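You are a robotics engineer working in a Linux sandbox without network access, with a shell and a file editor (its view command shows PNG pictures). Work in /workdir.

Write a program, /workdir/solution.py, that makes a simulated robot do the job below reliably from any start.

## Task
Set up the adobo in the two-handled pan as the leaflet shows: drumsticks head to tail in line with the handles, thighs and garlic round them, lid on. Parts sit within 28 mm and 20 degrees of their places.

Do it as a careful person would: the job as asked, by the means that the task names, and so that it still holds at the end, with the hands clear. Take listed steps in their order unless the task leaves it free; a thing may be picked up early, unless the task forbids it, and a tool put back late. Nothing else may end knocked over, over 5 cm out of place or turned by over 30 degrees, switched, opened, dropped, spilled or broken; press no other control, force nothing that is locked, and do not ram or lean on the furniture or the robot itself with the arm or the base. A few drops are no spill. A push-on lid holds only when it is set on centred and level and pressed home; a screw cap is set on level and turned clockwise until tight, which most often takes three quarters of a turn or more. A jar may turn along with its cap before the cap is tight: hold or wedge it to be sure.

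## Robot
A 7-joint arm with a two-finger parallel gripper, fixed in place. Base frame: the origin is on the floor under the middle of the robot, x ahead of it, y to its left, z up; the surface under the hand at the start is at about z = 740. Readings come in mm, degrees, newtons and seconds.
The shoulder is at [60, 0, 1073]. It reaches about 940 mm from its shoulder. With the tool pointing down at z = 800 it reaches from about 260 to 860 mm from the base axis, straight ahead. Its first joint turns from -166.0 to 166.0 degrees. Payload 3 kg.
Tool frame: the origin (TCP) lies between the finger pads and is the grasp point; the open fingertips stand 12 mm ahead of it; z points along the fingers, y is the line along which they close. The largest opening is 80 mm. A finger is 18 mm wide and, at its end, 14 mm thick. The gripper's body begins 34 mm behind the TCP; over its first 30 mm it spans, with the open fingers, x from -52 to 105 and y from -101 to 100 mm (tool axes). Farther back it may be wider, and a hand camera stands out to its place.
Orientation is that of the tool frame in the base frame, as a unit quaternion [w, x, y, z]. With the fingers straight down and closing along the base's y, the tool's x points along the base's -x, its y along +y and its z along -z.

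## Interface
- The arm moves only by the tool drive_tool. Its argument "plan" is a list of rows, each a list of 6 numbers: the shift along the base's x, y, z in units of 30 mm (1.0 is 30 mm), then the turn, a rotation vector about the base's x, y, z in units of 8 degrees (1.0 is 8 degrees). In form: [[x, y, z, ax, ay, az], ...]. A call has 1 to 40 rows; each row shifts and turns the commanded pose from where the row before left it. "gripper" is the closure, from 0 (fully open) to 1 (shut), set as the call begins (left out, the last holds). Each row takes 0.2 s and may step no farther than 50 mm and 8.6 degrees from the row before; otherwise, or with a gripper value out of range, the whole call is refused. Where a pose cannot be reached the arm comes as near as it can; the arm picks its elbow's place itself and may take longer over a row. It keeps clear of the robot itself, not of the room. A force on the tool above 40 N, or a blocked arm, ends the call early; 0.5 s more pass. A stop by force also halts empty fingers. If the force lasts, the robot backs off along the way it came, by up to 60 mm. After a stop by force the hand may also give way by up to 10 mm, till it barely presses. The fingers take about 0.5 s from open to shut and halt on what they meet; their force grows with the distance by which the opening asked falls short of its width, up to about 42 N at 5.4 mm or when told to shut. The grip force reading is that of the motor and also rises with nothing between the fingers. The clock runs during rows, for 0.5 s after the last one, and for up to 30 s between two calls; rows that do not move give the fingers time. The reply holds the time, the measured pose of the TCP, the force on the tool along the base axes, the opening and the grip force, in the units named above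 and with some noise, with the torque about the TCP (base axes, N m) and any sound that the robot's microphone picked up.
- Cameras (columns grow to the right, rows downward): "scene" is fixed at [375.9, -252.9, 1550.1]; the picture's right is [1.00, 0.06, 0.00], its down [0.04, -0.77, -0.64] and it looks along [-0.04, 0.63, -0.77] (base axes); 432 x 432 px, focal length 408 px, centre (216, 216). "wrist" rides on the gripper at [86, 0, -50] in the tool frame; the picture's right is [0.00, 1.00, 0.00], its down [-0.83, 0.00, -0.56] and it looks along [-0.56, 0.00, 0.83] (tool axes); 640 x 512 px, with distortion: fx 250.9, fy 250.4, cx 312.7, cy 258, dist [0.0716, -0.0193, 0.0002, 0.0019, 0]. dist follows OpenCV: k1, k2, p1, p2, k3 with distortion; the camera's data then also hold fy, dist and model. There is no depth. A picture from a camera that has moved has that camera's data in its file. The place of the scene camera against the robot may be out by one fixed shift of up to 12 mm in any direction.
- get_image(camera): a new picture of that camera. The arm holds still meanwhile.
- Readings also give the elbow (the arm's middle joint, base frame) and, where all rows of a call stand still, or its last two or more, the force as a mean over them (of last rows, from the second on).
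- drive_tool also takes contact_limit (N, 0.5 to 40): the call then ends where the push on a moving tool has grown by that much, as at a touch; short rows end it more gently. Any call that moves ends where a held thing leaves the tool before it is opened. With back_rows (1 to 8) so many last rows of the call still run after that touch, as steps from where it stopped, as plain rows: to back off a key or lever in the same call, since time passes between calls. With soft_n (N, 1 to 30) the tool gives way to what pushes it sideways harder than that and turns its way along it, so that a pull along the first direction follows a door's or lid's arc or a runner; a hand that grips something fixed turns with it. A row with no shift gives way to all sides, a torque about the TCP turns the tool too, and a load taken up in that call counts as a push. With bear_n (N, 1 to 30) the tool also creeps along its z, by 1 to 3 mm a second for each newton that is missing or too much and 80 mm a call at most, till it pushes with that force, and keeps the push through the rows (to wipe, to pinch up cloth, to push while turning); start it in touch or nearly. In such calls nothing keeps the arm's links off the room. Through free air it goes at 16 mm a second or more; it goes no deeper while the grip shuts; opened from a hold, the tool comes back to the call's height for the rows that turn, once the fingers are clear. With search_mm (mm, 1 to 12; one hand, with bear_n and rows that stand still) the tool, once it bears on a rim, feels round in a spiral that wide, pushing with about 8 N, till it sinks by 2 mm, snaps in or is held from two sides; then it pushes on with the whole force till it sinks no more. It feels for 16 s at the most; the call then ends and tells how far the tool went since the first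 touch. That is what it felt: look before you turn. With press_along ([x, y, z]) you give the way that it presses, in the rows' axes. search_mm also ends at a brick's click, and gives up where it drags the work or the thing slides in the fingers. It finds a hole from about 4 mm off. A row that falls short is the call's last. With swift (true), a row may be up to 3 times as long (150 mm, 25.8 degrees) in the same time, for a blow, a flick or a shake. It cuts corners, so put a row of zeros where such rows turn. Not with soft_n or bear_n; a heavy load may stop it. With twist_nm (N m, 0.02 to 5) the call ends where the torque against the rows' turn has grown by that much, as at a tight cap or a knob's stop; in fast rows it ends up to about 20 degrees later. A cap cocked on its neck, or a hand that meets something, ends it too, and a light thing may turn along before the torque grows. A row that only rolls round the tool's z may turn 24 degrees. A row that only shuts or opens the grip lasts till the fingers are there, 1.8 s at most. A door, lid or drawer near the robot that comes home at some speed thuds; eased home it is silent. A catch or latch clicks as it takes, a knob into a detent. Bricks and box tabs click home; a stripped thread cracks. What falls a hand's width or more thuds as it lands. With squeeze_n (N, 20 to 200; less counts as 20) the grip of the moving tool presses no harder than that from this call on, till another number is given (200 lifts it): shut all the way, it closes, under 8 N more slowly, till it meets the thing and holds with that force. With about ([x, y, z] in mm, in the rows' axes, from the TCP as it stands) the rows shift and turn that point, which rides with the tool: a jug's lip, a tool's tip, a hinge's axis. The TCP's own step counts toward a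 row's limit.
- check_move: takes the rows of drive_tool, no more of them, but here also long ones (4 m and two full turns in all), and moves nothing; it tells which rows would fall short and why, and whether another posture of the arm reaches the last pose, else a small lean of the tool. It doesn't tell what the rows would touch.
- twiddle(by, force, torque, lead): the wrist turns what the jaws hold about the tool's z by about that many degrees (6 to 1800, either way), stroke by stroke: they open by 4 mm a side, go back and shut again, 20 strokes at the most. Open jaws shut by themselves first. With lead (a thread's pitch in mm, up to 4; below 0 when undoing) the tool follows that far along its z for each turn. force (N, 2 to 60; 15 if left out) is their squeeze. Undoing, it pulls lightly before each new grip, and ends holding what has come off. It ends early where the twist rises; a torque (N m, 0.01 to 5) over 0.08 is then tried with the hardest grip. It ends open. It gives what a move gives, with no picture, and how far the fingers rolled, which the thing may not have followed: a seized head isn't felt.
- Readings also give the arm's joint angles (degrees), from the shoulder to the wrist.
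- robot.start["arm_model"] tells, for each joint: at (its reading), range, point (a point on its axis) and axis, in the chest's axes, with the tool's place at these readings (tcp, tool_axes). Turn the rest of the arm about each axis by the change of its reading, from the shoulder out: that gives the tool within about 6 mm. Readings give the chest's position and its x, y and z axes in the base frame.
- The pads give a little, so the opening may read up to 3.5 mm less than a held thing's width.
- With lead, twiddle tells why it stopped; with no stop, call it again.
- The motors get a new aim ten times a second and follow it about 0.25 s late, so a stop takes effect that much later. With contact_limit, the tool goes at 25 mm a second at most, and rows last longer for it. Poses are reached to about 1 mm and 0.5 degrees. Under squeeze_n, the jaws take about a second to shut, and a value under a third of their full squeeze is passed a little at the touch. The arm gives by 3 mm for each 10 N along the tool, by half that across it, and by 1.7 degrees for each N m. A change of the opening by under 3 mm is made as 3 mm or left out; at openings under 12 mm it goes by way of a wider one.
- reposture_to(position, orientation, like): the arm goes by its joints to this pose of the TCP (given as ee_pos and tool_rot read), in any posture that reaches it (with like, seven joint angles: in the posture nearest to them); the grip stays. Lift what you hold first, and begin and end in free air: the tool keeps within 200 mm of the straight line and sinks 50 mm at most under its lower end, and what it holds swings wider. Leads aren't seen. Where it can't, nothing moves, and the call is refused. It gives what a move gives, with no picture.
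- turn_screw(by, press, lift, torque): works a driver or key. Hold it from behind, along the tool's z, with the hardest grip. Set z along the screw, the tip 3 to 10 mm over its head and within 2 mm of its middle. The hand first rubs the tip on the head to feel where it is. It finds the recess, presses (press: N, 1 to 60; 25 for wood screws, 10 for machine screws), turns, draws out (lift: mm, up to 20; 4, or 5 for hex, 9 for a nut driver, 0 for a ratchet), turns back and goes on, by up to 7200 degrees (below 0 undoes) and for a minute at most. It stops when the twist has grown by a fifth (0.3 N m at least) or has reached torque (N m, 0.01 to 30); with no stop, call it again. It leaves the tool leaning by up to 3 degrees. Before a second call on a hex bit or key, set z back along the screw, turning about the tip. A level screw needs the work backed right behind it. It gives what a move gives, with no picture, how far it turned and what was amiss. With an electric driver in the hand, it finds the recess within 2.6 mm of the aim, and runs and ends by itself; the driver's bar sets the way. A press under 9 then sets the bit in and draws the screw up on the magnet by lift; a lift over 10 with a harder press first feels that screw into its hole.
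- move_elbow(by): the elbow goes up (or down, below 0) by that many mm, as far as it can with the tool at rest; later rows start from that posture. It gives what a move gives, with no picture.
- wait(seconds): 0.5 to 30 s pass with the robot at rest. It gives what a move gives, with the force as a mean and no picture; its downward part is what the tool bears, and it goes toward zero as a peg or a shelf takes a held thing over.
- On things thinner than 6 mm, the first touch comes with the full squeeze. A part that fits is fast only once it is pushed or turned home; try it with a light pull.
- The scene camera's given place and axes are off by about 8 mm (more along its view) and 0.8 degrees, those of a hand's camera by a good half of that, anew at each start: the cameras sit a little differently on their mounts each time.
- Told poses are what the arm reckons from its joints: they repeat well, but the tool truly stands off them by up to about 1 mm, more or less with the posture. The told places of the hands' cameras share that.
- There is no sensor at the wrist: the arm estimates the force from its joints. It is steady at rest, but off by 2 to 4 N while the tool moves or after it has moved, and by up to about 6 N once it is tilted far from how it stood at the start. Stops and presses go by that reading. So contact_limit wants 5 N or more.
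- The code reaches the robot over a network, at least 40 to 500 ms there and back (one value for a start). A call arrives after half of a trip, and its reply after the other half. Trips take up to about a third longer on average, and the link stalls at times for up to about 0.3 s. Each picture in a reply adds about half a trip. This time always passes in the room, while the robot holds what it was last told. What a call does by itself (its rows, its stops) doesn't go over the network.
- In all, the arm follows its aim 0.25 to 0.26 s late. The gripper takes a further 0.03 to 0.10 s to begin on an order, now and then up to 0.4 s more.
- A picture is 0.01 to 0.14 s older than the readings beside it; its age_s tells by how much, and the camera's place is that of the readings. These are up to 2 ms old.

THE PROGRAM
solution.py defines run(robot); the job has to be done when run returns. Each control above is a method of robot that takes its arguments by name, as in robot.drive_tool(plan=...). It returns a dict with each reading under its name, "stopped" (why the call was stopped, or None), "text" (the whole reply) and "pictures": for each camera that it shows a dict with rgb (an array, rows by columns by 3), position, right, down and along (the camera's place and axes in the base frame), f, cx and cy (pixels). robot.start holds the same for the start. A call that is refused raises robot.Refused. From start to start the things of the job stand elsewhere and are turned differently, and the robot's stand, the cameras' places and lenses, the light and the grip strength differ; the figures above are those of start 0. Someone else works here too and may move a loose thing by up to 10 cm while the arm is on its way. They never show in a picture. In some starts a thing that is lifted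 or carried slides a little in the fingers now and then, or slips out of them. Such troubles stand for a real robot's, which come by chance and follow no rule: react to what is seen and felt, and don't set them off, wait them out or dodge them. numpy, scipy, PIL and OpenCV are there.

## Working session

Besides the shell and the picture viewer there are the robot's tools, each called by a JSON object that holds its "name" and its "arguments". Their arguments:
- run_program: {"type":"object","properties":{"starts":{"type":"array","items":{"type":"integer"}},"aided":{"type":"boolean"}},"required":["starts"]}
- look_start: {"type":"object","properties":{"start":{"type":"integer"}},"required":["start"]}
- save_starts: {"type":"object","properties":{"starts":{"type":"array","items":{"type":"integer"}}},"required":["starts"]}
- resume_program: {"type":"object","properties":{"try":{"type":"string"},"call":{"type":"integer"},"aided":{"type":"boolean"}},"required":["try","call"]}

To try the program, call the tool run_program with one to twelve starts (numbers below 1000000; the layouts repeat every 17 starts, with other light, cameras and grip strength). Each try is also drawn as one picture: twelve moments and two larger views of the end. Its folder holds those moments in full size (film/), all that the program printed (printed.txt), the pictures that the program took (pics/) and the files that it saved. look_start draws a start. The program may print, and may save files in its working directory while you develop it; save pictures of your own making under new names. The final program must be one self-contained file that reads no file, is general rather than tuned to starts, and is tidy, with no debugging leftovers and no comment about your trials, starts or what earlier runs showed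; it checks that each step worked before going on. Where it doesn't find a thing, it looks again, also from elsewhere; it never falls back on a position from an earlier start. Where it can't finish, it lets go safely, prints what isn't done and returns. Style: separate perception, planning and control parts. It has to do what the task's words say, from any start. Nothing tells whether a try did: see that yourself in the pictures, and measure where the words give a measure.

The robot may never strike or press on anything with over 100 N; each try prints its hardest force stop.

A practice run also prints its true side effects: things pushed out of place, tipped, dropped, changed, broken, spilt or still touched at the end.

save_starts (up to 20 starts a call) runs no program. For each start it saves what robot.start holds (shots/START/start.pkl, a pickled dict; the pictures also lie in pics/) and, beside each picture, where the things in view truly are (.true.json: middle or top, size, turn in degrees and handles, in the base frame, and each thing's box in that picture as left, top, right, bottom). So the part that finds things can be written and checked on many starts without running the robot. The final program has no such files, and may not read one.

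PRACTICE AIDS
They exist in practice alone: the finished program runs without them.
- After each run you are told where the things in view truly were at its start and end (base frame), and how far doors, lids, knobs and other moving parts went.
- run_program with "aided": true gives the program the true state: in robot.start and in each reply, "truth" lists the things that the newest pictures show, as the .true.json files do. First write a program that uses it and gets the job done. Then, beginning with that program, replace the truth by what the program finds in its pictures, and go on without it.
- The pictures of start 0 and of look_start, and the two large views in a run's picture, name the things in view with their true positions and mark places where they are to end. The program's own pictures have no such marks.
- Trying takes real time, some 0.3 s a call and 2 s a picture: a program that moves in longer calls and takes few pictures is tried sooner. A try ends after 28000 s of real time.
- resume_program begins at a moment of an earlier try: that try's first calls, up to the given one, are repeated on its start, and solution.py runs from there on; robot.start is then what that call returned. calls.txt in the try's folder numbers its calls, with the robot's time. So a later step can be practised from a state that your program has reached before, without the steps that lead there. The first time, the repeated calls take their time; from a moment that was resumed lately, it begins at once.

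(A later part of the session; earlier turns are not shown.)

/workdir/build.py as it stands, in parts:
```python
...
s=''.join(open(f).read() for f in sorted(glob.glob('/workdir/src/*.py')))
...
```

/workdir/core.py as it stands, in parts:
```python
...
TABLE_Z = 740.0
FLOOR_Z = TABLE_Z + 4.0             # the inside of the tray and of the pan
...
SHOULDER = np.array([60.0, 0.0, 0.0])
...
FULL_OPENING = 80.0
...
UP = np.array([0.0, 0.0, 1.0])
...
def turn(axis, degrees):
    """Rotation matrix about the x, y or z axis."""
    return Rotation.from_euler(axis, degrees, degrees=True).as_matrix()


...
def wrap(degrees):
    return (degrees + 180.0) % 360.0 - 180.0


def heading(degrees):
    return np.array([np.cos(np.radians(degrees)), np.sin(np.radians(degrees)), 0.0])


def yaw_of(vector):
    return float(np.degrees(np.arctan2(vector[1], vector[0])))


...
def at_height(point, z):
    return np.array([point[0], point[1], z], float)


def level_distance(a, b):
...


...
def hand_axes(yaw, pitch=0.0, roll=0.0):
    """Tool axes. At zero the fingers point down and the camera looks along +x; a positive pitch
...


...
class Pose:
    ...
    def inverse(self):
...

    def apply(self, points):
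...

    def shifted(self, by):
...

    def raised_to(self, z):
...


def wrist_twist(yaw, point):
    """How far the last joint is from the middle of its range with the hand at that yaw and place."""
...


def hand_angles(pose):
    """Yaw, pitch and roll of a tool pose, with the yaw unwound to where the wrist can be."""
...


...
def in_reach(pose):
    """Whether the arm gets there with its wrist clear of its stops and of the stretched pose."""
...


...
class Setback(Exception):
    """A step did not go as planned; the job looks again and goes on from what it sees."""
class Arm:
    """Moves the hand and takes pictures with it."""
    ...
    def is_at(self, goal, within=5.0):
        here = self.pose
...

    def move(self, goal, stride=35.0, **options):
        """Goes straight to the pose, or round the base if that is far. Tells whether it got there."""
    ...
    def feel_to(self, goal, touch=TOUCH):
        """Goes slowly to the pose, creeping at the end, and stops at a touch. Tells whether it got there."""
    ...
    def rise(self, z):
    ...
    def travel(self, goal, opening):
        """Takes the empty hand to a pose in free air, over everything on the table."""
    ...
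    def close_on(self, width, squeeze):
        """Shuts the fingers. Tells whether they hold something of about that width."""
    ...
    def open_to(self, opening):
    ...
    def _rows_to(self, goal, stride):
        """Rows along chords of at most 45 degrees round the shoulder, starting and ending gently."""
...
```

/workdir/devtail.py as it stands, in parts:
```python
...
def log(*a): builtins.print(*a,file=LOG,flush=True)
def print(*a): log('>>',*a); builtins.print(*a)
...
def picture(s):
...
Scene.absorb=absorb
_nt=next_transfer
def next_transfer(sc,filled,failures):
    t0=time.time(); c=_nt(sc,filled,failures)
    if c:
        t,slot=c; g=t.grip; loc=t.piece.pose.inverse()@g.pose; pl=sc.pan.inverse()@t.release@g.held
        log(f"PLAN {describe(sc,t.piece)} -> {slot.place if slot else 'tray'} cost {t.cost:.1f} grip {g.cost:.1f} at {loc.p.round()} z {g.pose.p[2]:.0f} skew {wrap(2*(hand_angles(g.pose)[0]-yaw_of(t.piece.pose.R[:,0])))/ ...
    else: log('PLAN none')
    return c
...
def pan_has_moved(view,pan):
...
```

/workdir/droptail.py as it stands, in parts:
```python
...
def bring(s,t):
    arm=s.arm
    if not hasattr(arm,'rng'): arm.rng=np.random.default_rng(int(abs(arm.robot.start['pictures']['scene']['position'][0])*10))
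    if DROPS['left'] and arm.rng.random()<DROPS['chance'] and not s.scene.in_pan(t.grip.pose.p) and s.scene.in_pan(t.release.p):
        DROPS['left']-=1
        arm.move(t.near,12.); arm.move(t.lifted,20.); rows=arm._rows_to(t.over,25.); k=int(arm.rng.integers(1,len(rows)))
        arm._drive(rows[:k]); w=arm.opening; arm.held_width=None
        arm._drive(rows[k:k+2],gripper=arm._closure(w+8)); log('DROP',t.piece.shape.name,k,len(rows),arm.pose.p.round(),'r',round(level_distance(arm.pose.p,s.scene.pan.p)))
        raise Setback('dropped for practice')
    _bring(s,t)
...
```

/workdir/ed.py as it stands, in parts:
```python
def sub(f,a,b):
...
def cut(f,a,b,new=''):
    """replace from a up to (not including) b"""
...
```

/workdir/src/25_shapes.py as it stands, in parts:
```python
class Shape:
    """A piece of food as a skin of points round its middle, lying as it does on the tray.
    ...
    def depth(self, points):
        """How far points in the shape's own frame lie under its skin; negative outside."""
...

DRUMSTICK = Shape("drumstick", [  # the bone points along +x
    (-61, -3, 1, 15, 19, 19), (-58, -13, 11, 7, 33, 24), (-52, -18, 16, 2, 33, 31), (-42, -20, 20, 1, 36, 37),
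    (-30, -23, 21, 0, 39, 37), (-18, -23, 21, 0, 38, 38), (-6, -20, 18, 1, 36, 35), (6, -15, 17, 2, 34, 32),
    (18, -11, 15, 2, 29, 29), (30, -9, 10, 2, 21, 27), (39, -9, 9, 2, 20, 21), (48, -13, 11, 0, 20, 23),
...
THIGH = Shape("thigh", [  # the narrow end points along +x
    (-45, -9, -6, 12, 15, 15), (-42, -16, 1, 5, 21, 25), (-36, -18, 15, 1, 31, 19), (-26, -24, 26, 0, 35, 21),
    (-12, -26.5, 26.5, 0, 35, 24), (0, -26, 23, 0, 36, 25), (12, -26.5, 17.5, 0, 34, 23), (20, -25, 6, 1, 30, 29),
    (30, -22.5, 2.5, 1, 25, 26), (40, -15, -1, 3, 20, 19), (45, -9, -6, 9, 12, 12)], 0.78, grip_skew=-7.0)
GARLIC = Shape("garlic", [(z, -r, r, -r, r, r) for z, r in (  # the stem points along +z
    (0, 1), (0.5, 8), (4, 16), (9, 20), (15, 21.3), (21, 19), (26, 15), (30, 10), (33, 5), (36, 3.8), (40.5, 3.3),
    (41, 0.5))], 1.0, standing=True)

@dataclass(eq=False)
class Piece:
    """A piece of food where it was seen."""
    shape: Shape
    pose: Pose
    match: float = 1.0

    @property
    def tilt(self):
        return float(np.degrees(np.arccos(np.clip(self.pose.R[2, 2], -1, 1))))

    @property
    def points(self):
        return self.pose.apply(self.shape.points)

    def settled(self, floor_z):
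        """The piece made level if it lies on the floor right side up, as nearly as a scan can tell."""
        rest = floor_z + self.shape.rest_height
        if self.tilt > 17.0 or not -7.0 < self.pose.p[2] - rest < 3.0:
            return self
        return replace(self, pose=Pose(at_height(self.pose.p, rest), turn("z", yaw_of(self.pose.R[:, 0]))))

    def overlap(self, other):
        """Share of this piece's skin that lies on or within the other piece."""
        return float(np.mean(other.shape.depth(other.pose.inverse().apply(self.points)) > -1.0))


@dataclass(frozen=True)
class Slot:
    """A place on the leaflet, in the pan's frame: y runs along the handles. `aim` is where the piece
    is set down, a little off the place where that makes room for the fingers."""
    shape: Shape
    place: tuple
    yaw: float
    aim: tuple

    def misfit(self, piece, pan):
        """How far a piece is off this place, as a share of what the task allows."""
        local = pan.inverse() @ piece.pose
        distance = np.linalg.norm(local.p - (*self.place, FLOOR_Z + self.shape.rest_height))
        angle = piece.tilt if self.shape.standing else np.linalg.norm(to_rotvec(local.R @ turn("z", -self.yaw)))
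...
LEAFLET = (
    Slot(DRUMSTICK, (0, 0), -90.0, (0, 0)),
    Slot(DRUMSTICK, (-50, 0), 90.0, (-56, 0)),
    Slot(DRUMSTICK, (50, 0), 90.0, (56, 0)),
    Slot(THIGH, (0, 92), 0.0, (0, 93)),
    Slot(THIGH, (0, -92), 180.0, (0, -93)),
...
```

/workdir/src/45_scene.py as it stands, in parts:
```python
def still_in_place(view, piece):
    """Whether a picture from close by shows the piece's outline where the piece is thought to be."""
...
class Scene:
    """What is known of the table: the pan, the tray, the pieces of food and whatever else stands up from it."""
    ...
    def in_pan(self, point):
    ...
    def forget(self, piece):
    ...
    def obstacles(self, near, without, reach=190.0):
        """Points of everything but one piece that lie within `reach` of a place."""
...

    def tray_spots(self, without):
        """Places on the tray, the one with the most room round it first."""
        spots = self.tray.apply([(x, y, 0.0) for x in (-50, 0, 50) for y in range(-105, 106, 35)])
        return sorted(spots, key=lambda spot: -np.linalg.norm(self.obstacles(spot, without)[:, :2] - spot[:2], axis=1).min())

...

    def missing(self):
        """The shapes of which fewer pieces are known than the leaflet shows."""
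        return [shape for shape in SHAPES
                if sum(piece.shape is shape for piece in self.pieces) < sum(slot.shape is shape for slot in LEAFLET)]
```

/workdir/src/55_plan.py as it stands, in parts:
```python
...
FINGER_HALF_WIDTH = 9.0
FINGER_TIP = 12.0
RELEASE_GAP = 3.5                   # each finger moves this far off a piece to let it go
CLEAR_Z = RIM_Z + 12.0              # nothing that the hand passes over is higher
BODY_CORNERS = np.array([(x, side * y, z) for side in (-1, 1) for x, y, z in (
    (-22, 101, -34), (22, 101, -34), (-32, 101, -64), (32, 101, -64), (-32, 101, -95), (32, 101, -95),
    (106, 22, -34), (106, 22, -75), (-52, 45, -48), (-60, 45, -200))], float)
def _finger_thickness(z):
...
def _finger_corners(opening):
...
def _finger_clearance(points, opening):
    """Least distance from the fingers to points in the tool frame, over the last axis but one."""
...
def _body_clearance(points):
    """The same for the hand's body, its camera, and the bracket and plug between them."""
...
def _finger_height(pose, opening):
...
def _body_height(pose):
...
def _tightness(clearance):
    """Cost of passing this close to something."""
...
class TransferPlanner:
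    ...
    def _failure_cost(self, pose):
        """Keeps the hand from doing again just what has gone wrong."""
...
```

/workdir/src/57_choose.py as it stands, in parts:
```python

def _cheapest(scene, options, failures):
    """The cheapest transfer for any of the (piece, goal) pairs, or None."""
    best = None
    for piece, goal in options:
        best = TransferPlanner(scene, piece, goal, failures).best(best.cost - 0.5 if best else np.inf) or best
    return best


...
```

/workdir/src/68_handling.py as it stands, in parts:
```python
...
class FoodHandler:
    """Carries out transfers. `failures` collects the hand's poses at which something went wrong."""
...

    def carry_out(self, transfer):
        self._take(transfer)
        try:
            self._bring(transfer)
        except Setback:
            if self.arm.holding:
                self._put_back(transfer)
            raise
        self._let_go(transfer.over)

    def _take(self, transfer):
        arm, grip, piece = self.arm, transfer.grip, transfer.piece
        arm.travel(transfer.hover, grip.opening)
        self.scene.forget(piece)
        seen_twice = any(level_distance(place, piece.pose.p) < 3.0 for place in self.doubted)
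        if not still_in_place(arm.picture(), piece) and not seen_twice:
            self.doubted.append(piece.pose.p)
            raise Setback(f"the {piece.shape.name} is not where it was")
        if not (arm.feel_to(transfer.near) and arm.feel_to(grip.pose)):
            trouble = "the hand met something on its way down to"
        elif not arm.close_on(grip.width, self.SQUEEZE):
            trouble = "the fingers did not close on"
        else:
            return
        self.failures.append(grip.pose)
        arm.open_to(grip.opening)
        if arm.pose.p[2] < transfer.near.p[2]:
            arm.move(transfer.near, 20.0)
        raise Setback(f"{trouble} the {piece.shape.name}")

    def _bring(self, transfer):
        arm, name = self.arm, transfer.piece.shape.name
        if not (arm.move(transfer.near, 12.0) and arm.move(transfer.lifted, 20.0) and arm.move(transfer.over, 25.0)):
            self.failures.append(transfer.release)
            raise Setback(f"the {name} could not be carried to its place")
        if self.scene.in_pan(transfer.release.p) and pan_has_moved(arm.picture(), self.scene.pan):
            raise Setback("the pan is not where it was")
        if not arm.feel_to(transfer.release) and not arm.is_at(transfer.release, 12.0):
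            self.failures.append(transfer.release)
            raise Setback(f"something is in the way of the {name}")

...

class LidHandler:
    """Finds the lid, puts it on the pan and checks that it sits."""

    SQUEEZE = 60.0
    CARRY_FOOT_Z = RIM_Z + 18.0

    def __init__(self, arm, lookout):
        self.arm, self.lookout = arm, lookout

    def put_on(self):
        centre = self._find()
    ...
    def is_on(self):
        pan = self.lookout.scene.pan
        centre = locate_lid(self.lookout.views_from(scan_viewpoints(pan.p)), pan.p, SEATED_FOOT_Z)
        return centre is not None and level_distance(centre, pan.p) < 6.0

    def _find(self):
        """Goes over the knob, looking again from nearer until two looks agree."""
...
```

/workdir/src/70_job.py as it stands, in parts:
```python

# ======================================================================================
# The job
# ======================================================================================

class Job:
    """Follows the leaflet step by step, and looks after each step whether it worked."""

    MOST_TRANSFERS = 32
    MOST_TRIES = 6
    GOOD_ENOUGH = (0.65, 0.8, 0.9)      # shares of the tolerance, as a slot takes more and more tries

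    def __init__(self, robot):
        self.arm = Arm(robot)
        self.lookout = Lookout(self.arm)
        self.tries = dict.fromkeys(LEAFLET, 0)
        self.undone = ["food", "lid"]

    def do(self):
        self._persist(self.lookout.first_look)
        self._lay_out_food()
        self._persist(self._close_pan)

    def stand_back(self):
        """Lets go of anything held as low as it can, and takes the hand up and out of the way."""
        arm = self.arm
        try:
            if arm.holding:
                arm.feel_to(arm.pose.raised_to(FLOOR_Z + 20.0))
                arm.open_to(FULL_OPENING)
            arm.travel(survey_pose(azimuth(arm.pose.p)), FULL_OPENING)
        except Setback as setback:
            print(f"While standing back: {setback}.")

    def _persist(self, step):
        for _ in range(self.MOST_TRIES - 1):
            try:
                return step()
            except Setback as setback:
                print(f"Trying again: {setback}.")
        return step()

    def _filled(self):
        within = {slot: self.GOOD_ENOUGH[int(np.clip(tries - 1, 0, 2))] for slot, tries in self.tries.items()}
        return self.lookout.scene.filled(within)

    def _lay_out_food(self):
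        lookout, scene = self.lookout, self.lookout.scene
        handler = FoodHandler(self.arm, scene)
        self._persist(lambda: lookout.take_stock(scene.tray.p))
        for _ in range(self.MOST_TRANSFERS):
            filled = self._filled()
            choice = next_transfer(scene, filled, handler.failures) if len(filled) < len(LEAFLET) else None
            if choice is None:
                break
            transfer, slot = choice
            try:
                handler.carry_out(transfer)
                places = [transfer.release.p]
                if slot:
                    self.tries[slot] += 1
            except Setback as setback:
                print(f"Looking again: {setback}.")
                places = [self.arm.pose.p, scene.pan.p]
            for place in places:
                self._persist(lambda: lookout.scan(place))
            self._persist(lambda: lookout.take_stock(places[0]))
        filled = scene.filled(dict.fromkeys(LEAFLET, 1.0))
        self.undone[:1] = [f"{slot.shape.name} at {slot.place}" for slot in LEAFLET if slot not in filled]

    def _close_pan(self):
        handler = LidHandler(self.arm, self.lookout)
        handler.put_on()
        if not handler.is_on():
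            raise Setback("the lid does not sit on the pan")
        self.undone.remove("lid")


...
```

```bash
cd /workdir; python3 - <<'EOF'
from ed import *
f='src/55_plan.py'
cut(f,'@dataclass\nclass Goal:',None,'''@dataclass
class Transfer:
    """The hand's poses for moving one piece. `route` leads from the grip to over the release."""
    piece: Piece
    grip: Grip
    hover: Pose
    route: list
    release: Pose
    cost: float


def backed_off(pose):
    return pose.shifted(-30.0 * pose.R[:, 2])


def _square_yaw(piece):
    """The hand's yaw at which the pads lie flat on the piece."""
    return yaw_of(piece.pose.R[:, 2 if piece.shape.standing else 0]) + piece.shape.grip_skew * piece.pose.R[2, 2]


def has_room(scene, piece, place):
    """Whether the upright hand could take the piece by its middle if it lay at that place."""
    middle = at_height(place + piece.pose.R @ piece.shape.balance, FLOOR_Z + 21.0)
    around = scene.obstacles(middle, piece, 130.0) - middle
    turned = (around @ hand_axes(_square_yaw(piece) + skew) for skew in range(0, 360, 30 if piece.shape.standing else 180))
    return any(min(_finger_clearance(points, 64.0), _body_clearance(points)) > 3.0 for points in turned)


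class GripFinder:
    """Finds where the fingers go on one piece. `worst_hold` bounds the part of a grip's cost that
    stands for the risk of a slip: a hold off the balance point, on slanting faces or by the very tips."""

    def __init__(self, scene, piece, worst_hold, failures):
        self.piece, self.worst_hold, self.failures = piece, worst_hold, failures
        self.skin = piece.points
        self.skin_normals = piece.shape.normals @ piece.pose.R.T
        self.balance = piece.pose.apply(piece.shape.balance)
        self.around = scene.obstacles(piece.pose.p, piece)
        self.beside = scene.obstacles(piece.pose.p, piece, 110.0)

    def best_grip(self, R):
        """The best grip with the hand in this attitude, or None."""
        skin, normals, beside = (self.skin - self.balance) @ R, self.skin_normals @ R, (self.beside - self.balance) @ R
        best = None
        for x in (0, 4, -4) if self.piece.shape.standing else sorted(range(-64, 65, 4), key=abs):
            if (x / 14.0) ** 2 > min(self.worst_hold, best.cost if best else np.inf):
                break
            slab = np.abs(skin[:, 0] - x) < FINGER_HALF_WIDTH
            lane = beside[np.abs(beside[:, 0] - x) < FINGER_HALF_WIDTH + 2.0]
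            for z in skin[slab, 2].mean() - np.array([1.0, 4.0, 7.0, 10.0, 13.0]) if slab.sum() > 50 else ():
                best = self._try_grip(R, x, z, skin[slab], normals[slab], lane, best.cost if best else np.inf) or best
        return best

    def both_ways(self, grip):
        """The grip as it is and with the hand turned round, as far as the arm and the room allow them."""
        half_turn = Pose(np.zeros(3), turn("z", 180.0))
        return [way for way in (grip, replace(grip, pose=grip.pose @ half_turn, held=half_turn @ grip.held))
                if in_reach(way.pose) and _body_height(way.pose) > 3.0
                and _body_clearance(way.pose.inverse().apply(self.around)) > 1.0]

    def _try_grip(self, R, x, z, skin, normals, lane, to_beat):
        """A grip with the TCP at x and z from the piece's balance point, if it costs less than `to_beat`."""
        padded = skin[:, 2] - z < FINGER_TIP - 3.0
        lane = lane[lane[:, 2] - z < FINGER_TIP + 2.0]
        hold, cost, faces, gaps = (x / 14.0) ** 2, 0.0, [], []
        if padded.sum() < 20:
            return None
        for side in (1, -1):
            out = np.where(padded, side * skin[:, 1], -np.inf)
            touch = out > out.max() - 1.0
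            normal = normals[touch].mean(0)
            slant = np.degrees(np.arctan2(np.hypot(normal[0], min(normal[2], 0.0)), side * normal[1]))
            near_tip = max(skin[touch, 2].mean() - z - 3.0, 0.0)
            outer = lane[side * lane[:, 1] > out.max() - 3.0]
            room = (side * outer[:, 1] - _finger_thickness(outer[:, 2] - z)).min(initial=99.0) - out.max()
            hold += (slant / 16.0) ** 2 + (near_tip / 4.0) ** 2
            if slant > 32.0 or room < -2.0 or hold > self.worst_hold:
                return None
            cost += _tightness(room / 2)
            faces.append(side * out.max())
            gaps.append(float(np.clip(room / 2, 1.5, 8.0)))
        width, middle = faces[0] - faces[1], (faces[0] + faces[1]) / 2
        opening = width + sum(gaps)
        pose = Pose(self.balance + R @ (x, middle + (gaps[0] - gaps[1]) / 2, z), R)
        cost += hold + _failure_cost(pose, self.failures)
        if cost >= to_beat or opening > FULL_OPENING or _finger_height(pose, opening) < 2.0:
            return None
        around = pose.inverse().apply(np.vstack([self.around[::2], self.skin[::4]]))
        clearance = max(_body_clearance(around), _body_clearance(around * (-1, -1, 1)))
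        cost += _tightness(clearance)
        if clearance < 1.0 or cost >= to_beat:
            return None
        return Grip(pose, opening, width, self._held(Pose(self.balance + R @ (x, middle, z), R)), cost)

    def _held(self, closed):
        """The piece in the tool frame; the closing pads turn a long piece a little toward square."""
        skew = np.clip(wrap(2 * (hand_angles(closed)[0] - _square_yaw(self.piece))) / 2, -14.0, 14.0)
        squared = turn("z", 0.0 if self.piece.shape.standing else -skew / 2)
        return Pose(closed.p, squared @ closed.R).inverse() @ self.piece.pose


class TransferPlanner:
    """Searches grips and releases for one piece, the cheapest first.

    `aims` are the places where it may be set down, as (cost, point, yaw or None). There the hand may take
    any of the LEANS (pitch, roll) that leaves the piece within `worst_tilt` of right side up."""

    SKEWS = (0, 7, -7, 14, -14)
    LEANS = tuple(product((0, 10, -10, 20, -20, 30, -30), (0, 5, -5, 10, -10, 16, -16)))
    DROPS = np.array([1.5, 4, 7, 10, 13, 16, 19, 22, 25, 28, 31, 34, 37, 40, 44, 48, 52])
    TILT_COST = 0.08
    FALL_COST = 0.1

    def __init__(self, scene, piece, aims, worst_tilt, worst_hold, failures):
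        self.scene, self.piece, self.aims, self.worst_tilt, self.failures = scene, piece, aims, worst_tilt, failures
        self.finder = GripFinder(scene, piece, worst_hold, failures)
        self.around_aims = [scene.obstacles(point, piece, 150.0) for _, point, _ in aims]
        self.lean_axes = np.array([hand_axes(0.0, *lean) for lean in self.LEANS])

    def best(self, to_beat=np.inf):
        """The best of a few good transfers, or None if none costs less than `to_beat`."""
        best, found = None, 0
        for bound, grip in islice(self._grips(), 60 if self.aims else 0):
            if found >= 10 or bound > to_beat:
                break
            for way in self.finder.both_ways(grip):
                release, cost = self._release(way)
                found += release is not None
                if way.cost + cost < to_beat:
                    to_beat = way.cost + cost
                    best = Transfer(self.piece, way, self._hover(way), self._route(way, release), release, to_beat)
        return best

    def _lean_costs(self, up):
        """For each of the leans, the cost of letting go with the piece's top along `up` of the tool."""
        tilts = np.degrees(np.arccos((self.lean_axes[:, 2] @ up).clip(-1, 1)))
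        return np.where(tilts <= self.worst_tilt, self.TILT_COST * tilts + 0.02 * np.abs(self.LEANS).sum(1), np.inf)

    def _grips(self):
        """Yields the best grip for each attitude of the hand, with a lower bound of the whole cost, rising."""
        standing, square_yaw, attitudes = self.piece.shape.standing, _square_yaw(self.piece), []
        for skew, pitch, roll in product(range(0, 180, 15) if standing else self.SKEWS,
                                         (0, 10, -10, 20, -20, 32, -32, 45, -45), (0, 7, -7, 13, -13, 19, -19)):
            R = hand_axes(square_yaw + skew, pitch, roll)
            own = 0.05 * abs(pitch) + 0.12 * abs(roll) + (0.0 if standing else 0.1 * abs(skew))
            up = R.T @ self.piece.pose.R[:, 2]
            attitudes.append((own + min(self._lean_costs(up).min(), self._lean_costs(up * (-1, -1, 1)).min()), own, R))
        waiting = []
        for bound, own, R in sorted(attitudes, key=lambda attitude: attitude[0]) + [(np.inf, 0.0, None)]:
            while waiting and waiting[0][0] <= bound:
                yield waiting.pop(0)
            if bound == np.inf:
                return
            grip = self.finder.best_grip(R)
            if grip:
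                waiting.append((bound + grip.cost, replace(grip, cost=grip.cost + own)))
                waiting.sort(key=lambda entry: entry[0])

    def _release_options(self, grip):
        """Ways to let go, as (least cost, number of the aim, the hand's yaw, its axes at zero yaw)."""
        lean_costs, options = self._lean_costs(grip.held.R[:, 2]), []
        any_yaw = np.arange(0, 360, 15) + yaw_of(self.scene.pan.R[:, 0])
        grip_twist = abs(wrist_twist(hand_angles(grip.pose)[0], grip.pose.p))
        for lean, (index, (aim_cost, point, yaw)) in product(np.argsort(lean_costs)[:14], enumerate(self.aims)):
            axes = self.lean_axes[lean]
            yaws = any_yaw if yaw is None else np.array([yaw - yaw_of(axes @ grip.held.R[:, 0])])
            costs = lean_costs[lean] + aim_cost + 0.002 * (grip_twist + np.abs(wrist_twist(yaws, point)))
            options += [(cost, index, hand_yaw, axes) for cost, hand_yaw in zip(costs, yaws)]
        return options

    def _release(self, grip):
        """The best pose to let go in, or None, and its cost."""
        best, best_cost = None, np.inf
        for cost, index, hand_yaw, axes in sorted(self._release_options(grip), key=lambda option: option[0])[:500]:
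            if cost >= best_cost:
                break
            pose, extra = self._lowest_release(grip, turn("z", hand_yaw) @ axes, index)
            if cost + extra < best_cost:
                best, best_cost = pose, cost + extra
        return best, best_cost

    def _lowest_release(self, grip, R, index):
        """The pose at which to let go over an aim, as low as the hand stays clear, and its cost."""
        shape, around = self.piece.shape, self.around_aims[index]
        piece = Pose(self.aims[index][1], R @ grip.held.R)
        piece = piece.raised_to(FLOOR_Z - (shape.points @ piece.R[2]).min())
        tool = piece @ grip.held.inverse()
        room = shape.room(piece.inverse().apply(around)) if in_reach(tool) else -np.inf
        if room < -3.0:
            return None, np.inf
        opening = grip.width + 2 * RELEASE_GAP
        local = tool.inverse().apply(around)
        lifts = self.DROPS[:, None, None] * R[2]
        fingers = _finger_clearance(local[np.abs(local[:, :2]).max(1) < 75.0] - lifts, opening)
        body = _body_clearance(local[local[:, 2] < -15.0][::2] - lifts)
        floor = min(_finger_height(tool, opening), _body_height(tool)) + self.DROPS
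        fall = self.DROPS + piece.apply(shape.balance)[2] - FLOOR_Z - shape.rest_height - shape.balance[2]
        costs = self.FALL_COST * fall + _tightness(fingers) + _tightness(body) + _tightness(floor) + 0.3 * _tightness(room)
        costs[np.minimum.reduce([fingers, body, floor]) < 1.0] = np.inf
        tool = tool.shifted(self.DROPS[costs.argmin()] * UP)
        return tool, costs.min() + _failure_cost(tool, self.failures)

    @staticmethod
    def _hover(grip):
        near, hand = backed_off(grip.pose), np.vstack([BODY_CORNERS, _finger_corners(grip.opening)])
        return near.raised_to(max(near.p[2], CLEAR_Z - (hand @ near.R[2]).min()))

    def _route(self, grip, release):
        """Out along the fingers, up until hand and piece clear the rim in every attitude on the way, and across."""
        loaded = np.vstack([BODY_CORNERS, _finger_corners(grip.opening), grip.held.apply(self.piece.shape.points)])
        swing = [hand_axes(*angles) for angles in np.linspace(hand_angles(grip.pose), hand_angles(release), 7)]
        z = CLEAR_Z + 10.0 - min((loaded @ R[2]).min() for R in swing)
        near = backed_off(grip.pose)
        return [near, near.raised_to(max(z, near.p[2])), release.raised_to(max(z, release.p[2] + 25.0))]


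class RightingPlanner(TransferPlanner):
    """Sets a piece down as nearly right side up as the hand can turn it."""

    LEANS = tuple(product(range(-60, 61, 15), (0, 15, -15, 25, -25, 35, -35, 45, -45)))
    TILT_COST = 0.2
    FALL_COST = 0.3


class ShiftPlanner(TransferPlanner):
    """Moves a piece aside without turning it and barely off the floor, so that a poor hold will do."""

    SKEWS = (0, 14, -14, 30, -30, 45, -45, 60, -60, 75, -75, 90)

    def _lean_costs(self, up):
        return np.zeros(1)

    def _release_options(self, grip):
        return [(cost, index, 0.0, grip.pose.R) for index, (cost, _, _) in enumerate(self.aims)]

    def _route(self, grip, release):
        around = self.scene.obstacles((grip.pose.p + release.p) / 2, self.piece, 300.0)
        places = np.linspace(grip.pose.p, release.p, int(level_distance(grip.pose.p, release.p) / 8.0) + 2)[1:]
        for z in max(grip.pose.p[2], release.p[2]) + np.array([2.0, 8.0, 16.0, 28.0, 42.0]):
            if all(self._passes(grip, (around - at_height(place, z)) @ release.R) for place in places):
                return [grip.pose.raised_to(z), release.raised_to(z)]
        return super()._route(grip, release)

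    def _passes(self, grip, points):
        return (min(_finger_clearance(points, grip.width), _body_clearance(points)) > 0.0
                and self.piece.shape.room(grip.held.inverse().apply(points)) > -2.0)
''')
sub(f,'''@dataclass
class Grip:''','''def _failure_cost(pose, failures):
    """Keeps the hand from doing again just what has gone wrong."""
    return sum(3.0 for failed in failures
               if np.linalg.norm(failed.p - pose.p) < 5.0 and abs(failed.R[:, 1] @ pose.R[:, 1]) > 0.99)


@dataclass
class Grip:''')
sub('src/25_shapes.py','''

DRUMSTICK = Shape(''','''
    def room(self, points):
        """How far the nearest of such points is from the skin, up to 4 mm; negative inside."""
        close = points[(np.abs(points) < np.abs(self.points).max(0) + 4.0).all(1)]
        return -self.depth(close).max() if len(close) else 4.0


DRUMSTICK = Shape(''')
cut('src/45_scene.py','    def tray_spots(self','    def missing','''    def neighbours(self, piece):
        """The other pieces that lie within a finger's room of this one."""
        tree = cKDTree(piece.points)
        return [other for other in self.pieces if other is not piece and tree.query(other.points)[0].min() < 25.0]

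    def filled(self, within):
        """The piece in each slot that has one, to within that share of the tolerance."""
        return {slot: piece for slot, piece in product(LEAFLET, self.pieces)
                if piece.shape is slot.shape and slot.misfit(piece, self.pan) < within}

''')
cut('src/57_choose.py','def _cheapest','\n\n# ====','''# ======================================================================================
# Planning: which piece to move next
# ======================================================================================

class Chooser:
    """Picks the next move toward the leaflet's layout. `failures` are hand poses at which something went wrong."""

    GOOD, FAIR = 0.62, 0.85         # shares of the tolerance: worth a second go, and no longer in its place
    SOUND_HOLD = 2.0
    SHIFTS = ((0, 0), (3, 0), (-3, 0), (0, 3), (0, -3), (7, 0), (-7, 0), (0, 7), (0, -7), (13, 0), (-13, 0), (0, 13), (0, -13))

    def __init__(self, scene, failures):
        self.scene, self.failures = scene, failures
        self.goes = dict.fromkeys(LEAFLET, 0)

    def next_transfer(self):
        """The next transfer, or None if all is in place or nothing more can be done."""
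        for slot, planners in self._ways():
            best = None
            for planner in planners:
                best = planner.best(best.cost - 0.5 if best else np.inf) or best
            if best:
                if slot:
                    self.goes[slot] += 1
                return best
        return None

    def _ways(self):
        """Yields groups of planners, the most pressing first, each with the slot that it would fill:
        for pieces astray in the pan from the top down, for those barely in place, and for the open slots in order."""
        scene, filled = self.scene, self.scene.filled(self.FAIR)
        open_slots = [slot for slot in LEAFLET if slot not in filled]
        loose = sorted((piece for piece in scene.pieces if piece not in filled.values()), key=lambda piece: -piece.pose.p[2])
        for piece in (piece for piece in loose if scene.in_pan(piece.pose.p)):
            slots = sorted((slot for slot in open_slots if slot.shape is piece.shape), key=lambda slot: slot.misfit(piece, scene.pan))
            yield from self._ways_for([piece], slots, slots and slots[0].misfit(piece, scene.pan) < 1.0)
        for slot, piece in filled.items():
            if slot.misfit(piece, scene.pan) > self.GOOD and self.goes[slot] < 2:
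                yield slot, [self._to_slot(piece, slot, self.SOUND_HOLD)]
        for slot in open_slots:
            pieces = [piece for piece in loose if piece.shape is slot.shape and not scene.in_pan(piece.pose.p)]
            if not any(piece.shape is slot.shape and slot.misfit(piece, scene.pan) < 1.0 for piece in loose):
                yield from self._ways_for(sorted(pieces, key=lambda piece: level_distance(piece.pose.p, SHOULDER)), [slot])

    def _ways_for(self, pieces, slots, nearly_placed=False):
        """Straight to a slot; else to the tray to be set right; else making room; else with any hold at all."""
        scene = self.scene
        for hold in (self.SOUND_HOLD, np.inf):
            for slot in slots:
                yield slot, (self._to_slot(piece, slot, hold) for piece in pieces)
            if nearly_placed:
                return
            yield None, (self._to_tray(piece, hold) for piece in pieces if piece.tilt > 20.0 or scene.in_pan(piece.pose.p))
            cramped = [piece for piece in pieces if not has_room(scene, piece, piece.pose.p)]
            yield None, (self._aside(piece) for piece in cramped)
            yield None, (self._to_tray(other, hold) for piece in cramped for other in scene.neighbours(piece))

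    def _to_slot(self, piece, slot, hold):
        pan = self.scene.pan
        yaw = None if slot.shape.standing else yaw_of(pan.R[:, 0]) + slot.yaw
        aims = [(np.hypot(*shift) / 5.0, pan.apply((*np.add(slot.aim, shift), 0.0)), yaw) for shift in self.SHIFTS]
        return TransferPlanner(self.scene, piece, aims, 24.0, hold, self.failures)

    def _to_tray(self, piece, hold):
        def crowding(spot):
            return 150.0 / np.linalg.norm(self.scene.obstacles(spot, piece)[:, :2] - spot[:2], axis=1).min()

        aims = sorted(((crowding(spot), spot, None) for spot in self._tray_spots()), key=lambda aim: aim[0])[:6]
        return RightingPlanner(self.scene, piece, aims, max(piece.tilt - 25.0, 30.0), hold, self.failures)

    def _aside(self, piece):
        scene = self.scene
        pan_spots = scene.pan.apply([(x, y, 0.0) for x, y in product(range(-60, 61, 20), repeat=2)])
        aims = [(level_distance(spot, piece.pose.p) / 40.0, spot, None)
                for spot in (pan_spots if scene.in_pan(piece.pose.p) else self._tray_spots())
                if level_distance(spot, piece.pose.p) > 28.0 and has_room(scene, piece, spot)]
        return ShiftPlanner(scene, piece, aims, 180.0, np.inf, self.failures)

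    def _tray_spots(self):
        return self.scene.tray.apply([(x, y, 0.0) for x in range(-50, 51, 25) for y in range(-100, 101, 25)])
''')
cut('src/68_handling.py','    def carry_out(self','\n\nclass LidHandler','''    def carry_out(self, transfer):
        self._take(transfer)
        try:
            self._bring(transfer)
        except Setback:
            if self.arm.holding:
                self._put_back(transfer)
            else:
                self.failures.append(transfer.grip.pose)
            raise
        self._let_go()

    def _take(self, transfer):
        arm, grip, piece = self.arm, transfer.grip, transfer.piece
        near = backed_off(grip.pose)
        arm.travel(transfer.hover, grip.opening)
        self.scene.forget(piece)
        seen_twice = any(level_distance(place, piece.pose.p) < 3.0 for place in self.doubted)
        if not still_in_place(arm.picture(), piece) and not seen_twice:
            self.doubted.append(piece.pose.p)
            raise Setback(f"the {piece.shape.name} is not where it was")
        if not (arm.feel_to(near) and arm.feel_to(grip.pose)):
            trouble = "the hand met something on its way down to"
        elif not arm.close_on(grip.width, self.SQUEEZE):
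            trouble = "the fingers did not close on"
        else:
            return
        self.failures.append(grip.pose)
        arm.open_to(grip.opening)
        if arm.pose.p[2] < near.p[2]:
            arm.move(near, 20.0)
        raise Setback(f"{trouble} the {piece.shape.name}")

    def _bring(self, transfer):
        arm, scene, name = self.arm, self.scene, transfer.piece.shape.name
        if not self._follow(transfer.route):
            self.failures.append(transfer.release)
            raise Setback(f"the {name} could not be carried to its place")
        entering = scene.in_pan(transfer.release.p) and not scene.in_pan(transfer.piece.pose.p)
        if entering and pan_has_moved(arm.picture(), scene.pan):
            raise Setback("the pan is not where it was")
        if not arm.feel_to(transfer.release) and not arm.is_at(transfer.release, 12.0):
            self.failures.append(transfer.release)
            raise Setback(f"something is in the way of the {name}")

    def _follow(self, route):
        """Carries the piece through the poses: briskly above the rim or on the way up, by feel elsewhere."""
        arm = self.arm
        return all(arm.move(pose, 25.0) if pose.p[2] > CLEAR_Z else
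                   arm.move(pose, 12.0) if pose.p[2] > arm.pose.p[2] + 10.0 else arm.feel_to(pose) for pose in route)

    def _put_back(self, transfer):
        """Takes a piece that was lifted high back to where it lay; one that was only shifted stays where it is."""
        arm, route = self.arm, transfer.route
        if route[-1].p[2] > CLEAR_Z:
            arm.rise(route[-1].p[2])
            self._follow([*route[-2::-1], transfer.grip.pose.shifted(2.0 * UP)])
        self._let_go()

    def _let_go(self):
        """Opens just enough to free the piece and draws the fingers out along their length."""
        arm = self.arm
        arm.open_to(arm.opening + 2 * RELEASE_GAP + 1.5)
        arm.move(backed_off(arm.pose), 12.0)
        arm.rise(Arm.SAFE_Z)
''')
f='src/70_job.py'
sub(f,'''    GOOD_ENOUGH = (0.65, 0.8, 0.9)      # shares of the tolerance, as a slot takes more and more tries
''','')
sub(f,'''        self.tries = dict.fromkeys(LEAFLET, 0)
''','')
cut(f,'    def _filled(self):','    def _close_pan','''    def _lay_out_food(self):
        lookout, scene = self.lookout, self.lookout.scene
        handler = FoodHandler(self.arm, scene)
        chooser = Chooser(scene, handler.failures)
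        self._persist(lookout.take_stock, scene.tray.p)
        for transfer in islice(iter(chooser.next_transfer, None), self.MOST_TRANSFERS):
            try:
                handler.carry_out(transfer)
                places = [transfer.release.p]
            except Setback as setback:
                print(f"Looking again: {setback}.")
                places = [self.arm.pose.p]
            if scene.in_pan(transfer.piece.pose.p) or scene.in_pan(transfer.release.p):
                places += [] if scene.in_pan(places[0]) else [scene.pan.p]
            for place in places:
                self._persist(lookout.scan, place)
            self._persist(lookout.take_stock, places[0])
        filled = scene.filled(1.0)
        self.undone[:1] = [f"{slot.shape.name} at {slot.place}" for slot in LEAFLET if slot not in filled]

''')
cut(f,'    def _persist(self','    def _lay_out','''    def _persist(self, step, *arguments):
        for _ in range(self.MOST_TRIES - 1):
            try:
                return step(*arguments)
            except Setback as setback:
                print(f"Trying again: {setback}.")
        return step(*arguments)

''')
# dev tails
cut('devtail.py','_nt=next_transfer','        log(f"PLAN','''_nt=Chooser.next_transfer
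def next_transfer(s):
    t0=time.time(); g0=dict(s.goes); sc=s.scene; c=_nt(s)
    if c:
        t=c; slot=([k for k in g0 if g0[k]!=s.goes[k]] or [None])[0]; g=t.grip; loc=t.piece.pose.inverse()@g.pose; pl=sc.pan.inverse()@t.release@g.held
''')
sub('devtail.py',"{slot.place if slot else 'tray'}","{slot.place if slot else 'tray' if len(t.route)==3 else 'shift+%.0f'%(t.route[0].p[2]-g.pose.p[2])}")
sub('devtail.py',"    return c\n_sp","    return c\nChooser.next_transfer=next_transfer\n_sp")
sub('droptail.py',"arm.move(t.near,12.); arm.move(t.lifted,20.); rows=arm._rows_to(t.over,25.)","s._follow(t.route[:2]); rows=arm._rows_to(t.route[2],25.)")
EOF
python3 build.py
cat > t_plan.py <<'EOF'
"""offline planner check on constructed scenes"""
from dl import *
import time,sys
def pc(shape,frame,x,y,yaw,roll=0,floor=FLOOR_Z):
    R=frame.R@turn('z',yaw)@turn('x',roll); return Piece(shape,Pose(at_height(frame.apply((x,y,0)),floor-(shape.points@R[2]).min()),R))
def base(px=404,py=473,yaw=-42,tx=594,ty=248,tyaw=-46):
    return Scene(Pose(np.array([px,py,0.]),turn('z',yaw)),Pose(np.array([tx,ty,0.]),turn('z',tyaw)))
def show(sc,tag=''):
    ch=Chooser(sc,[]); t0=time.time(); t=ch.next_transfer()
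    if not t: print(tag,'NONE',f'{time.time()-t0:.0f}s'); return
    slot=[k.place for k,v in ch.goes.items() if v]; g=t.grip; end=t.release@g.held; loc=t.piece.pose.inverse()@g.pose
    print(tag,t.piece.shape.name[0],f't{t.piece.tilt:.0f}',slot or ('tray' if len(t.route)==3 else f'shift+{t.route[0].p[2]-g.pose.p[2]:.0f}'),f'c{t.cost:.1f} g{g.cost:.1f}',np.int32(loc.p.round()),'skew',round(wrap(2*(hand_angles(g.pose)[0]-yaw_of(t.piece.pose.R[:,0])))/2),np.int32(hand_angles(g.pose)[1:].round()),'>',np.int32(hand_angles(t.release)[1:].round()),f'd{level_distance(end.p,t.piece.pose.p):.0f} z{end.p[2]:.0f} t{Piece(None,end).tilt:.0f} {time.time()-t0:.0f}s'); return t
def placed(sc,n): return [pc(s.shape,sc.pan,*s.aim,s.yaw) for s in LEAFLET[:n]]
def tray_pieces(sc): return [pc(DRUMSTICK,sc.tray,-35,y,0) for y in (-122,-48,26)]+[pc(THIGH,sc.tray,x,99,90) for x in (-45,45)]+[pc(GARLIC,sc.tray,70,y,0) for y in (-110,-20)]
if __name__=='__main__':
    sc=base(); sc.pieces=tray_pieces(sc)
    for k in range(9):
        t=show(sc,'normal')
        if not t: break
        sc.forget(t.piece); sc.pieces.append(Piece(t.piece.shape,(t.release@t.grip.held).raised_to(FLOOR_Z+t.piece.shape.rest_height)).settled(FLOOR_Z))
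    for ang,r,yaw in ((-25,172,75),(10,165,100),(0,160,90),(-40,175,20)):
        sc=base(); sc.pieces=placed(sc,2)+tray_pieces(sc)[3:]+[pc(DRUMSTICK,sc.pan,*(r*heading(ang))[:2],yaw,0,TABLE_Z)]; show(sc,f'outer {ang}')
    sc=base(); sc.pieces=placed(sc,4)+tray_pieces(sc)[5:]+[pc(THIGH,sc.pan,90,-45,51,161)]
    for k in range(4):
        t=show(sc,'66'); sc.forget(t.piece); sc.pieces.append(Piece(t.piece.shape,(t.release@t.grip.held)))
    for sh,n,rolls in ((GARLIC,5,(65,110)),(THIGH,3,(161,)),(DRUMSTICK,2,(93,171))):
        for roll in rolls:
            for yaw in (0,90,180,270):
                sc=base(); sc.pieces=placed(sc,n)+tray_pieces(sc)[n+1+(sh is not DRUMSTICK):]+[pc(sh,sc.tray,-10,-50,yaw,roll)]; show(sc,f'yaw{yaw}')
EOF
python3 t_plan.py
```

```text
normal d t0 [(0, 0)] c0.9 g0.5 [-13   1   1] skew -1 [0 0] > [0 0] d295 z765 t0 2s
normal d t0 [(-50, 0)] c2.7 g0.2 [-17  -1   1] skew -1 [0 0] > [ 0 -5] d324 z773 t5 3s
normal d t0 [(50, 0)] c9.1 g6.7 [-28  -5   1] skew 13 [-10   0] > [-10  -5] d203 z776 t5 4s
normal t t0 [(0, 92)] c5.7 g0.1 [-8 -1  0] skew -7 [0 0] > [0 0] d255 z804 t0 7s
normal t t0 [(0, -92)] c5.4 g0.1 [-8 -1  0] skew -7 [0 0] > [0 0] d373 z804 t0 4s
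normal g t0 [(-100, 0)] c2.1 g0.1 [ 0  0 -2] skew -14 [0 0] > [0 0] d482 z784 t0 27s
normal g t0 [(100, 0)] c2.1 g0.1 [ 0  0 -2] skew -14 [0 0] > [0 0] d265 z784 t0 13s
normal NONE 0s
outer -25 d t0 shift+14 c15.6 g13.3 [-25  -3  13] skew 44 [10  7] > [10  7] d84 z765 t0 10s
outer 10 d t0 shift+16 c18.6 g14.6 [-26  -6  12] skew 44 [20  7] > [20  7] d119 z773 t0 7s
outer 0 d t0 shift+14 c20.2 g17.1 [-29  -9  11] skew 44 [20  7] > [20  7] d117 z765 t0 6s
outer -40 d t0 shift+13 c12.3 g9.6 [-15  -2   3] skew -31 [-45   0] > [-45   0] d103 z765 t0 7s
66 t t161 tray c59.6 g18.6 [ 33  -9 -15] skew -7 [  0 -13] > [ 60 -35] d199 z811 t112 6s
66 t t112 tray c22.2 g3.2 [ 17 -11   1] skew 10 [20  0] > [-60  35] d0 z782 t44 2s
66 t t44 [(0, -92)] c7.7 g2.3 [-4 -3 -1] skew -19 [0 0] > [-30  16] d301 z795 t11 5s
66 t t11 [(0, -92)] c6.1 g2.3 [-5 -6  0] skew -21 [0 0] > [-10   5] d3 z785 t3 5s
yaw0 g t65 [(-100, 0)] c7.5 g1.9 [ 1  1 -5] skew -60 [20  7] > [-30  16] d392 z791 t22 1s
yaw90 g t65 [(-100, 0)] c4.9 g1.0 [ 0  0 -5] skew -75 [20  0] > [-30  10] d392 z778 t14 10s
yaw180 g t65 [(-100, 0)] c5.3 g2.3 [ 0  1 -3] skew -90 [-45   0] > [10  5] d392 z781 t11 9s
yaw270 g t65 [(-100, 0)] c5.2 g0.5 [ 0  0 -5] skew -75 [10  0] > [-30  10] d392 z779 t24 10s
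yaw0 NONE 1s
yaw90 g t110 tray c17.9 g1.9 [ 0  4 -5] skew 75 [20  7] > [-60 -15] d10 z788 t28 4s
yaw180 g t110 tray c18.1 g1.9 [ 0  4 -5] skew 75 [20  7] > [-60 -15] d10 z788 t28 5s
yaw270 g t110 tray c15.6 g1.0 [ 0  1 -5] skew -90 [20  0] > [-60   0] d10 z783 t30 2s
yaw0 t t161 tray c42.7 g4.4 [-15  -1   0] skew -7 [-45   0] > [60 15] d126 z823 t73 2s
yaw90 t t161 tray c41.6 g5.5 [ 6 -1 -6] skew 14 [-45   7] > [ 45 -45] d125 z823 t72 3s
yaw180 t t161 tray c41.0 g4.5 [ 4 -1 -4] skew 7 [-45   7] > [ 45 -45] d125 z826 t71 2s
yaw270 t t161 tray c39.7 g3.3 [-10  -1  -1] skew 7 [-45  -7] > [45 45] d126 z819 t67 1s
yaw0 d t93 tray c22.3 g0.1 [-13   0   0] skew 0 [0 0] > [ 0 35] d29 z789 t58 3s
yaw90 d t93 tray c20.4 g3.8 [-18   6   2] skew 0 [10 19] > [  0 -35] d29 z781 t39 2s
yaw180 d t93 tray c20.5 g3.3 [-17   5   2] skew 0 [  0 -19] > [ 0 35] d29 z785 t39 3s
yaw270 d t93 tray c20.2 g3.8 [-18   6   2] skew 0 [-10 -19] > [ 0 35] d29 z781 t39 3s
yaw0 d t171 tray c42.4 g4.6 [-22   0  -5] skew -13 [-45   0] > [60  0] d29 z811 t76 3s
yaw90 d t171 tray c44.5 g3.8 [-7 -2 -5] skew 8 [-32   0] > [60  0] d29 z839 t89 4s
yaw180 d t171 tray c34.4 g2.0 [-17   0  -3] skew 1 [20 -7] > [-60  15] d29 z806 t96 3s
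yaw270 d t171 tray c40.1 g4.4 [-22   0  -5] skew 1 [-45 -13] > [45 45] d29 z811 t71 3s
```

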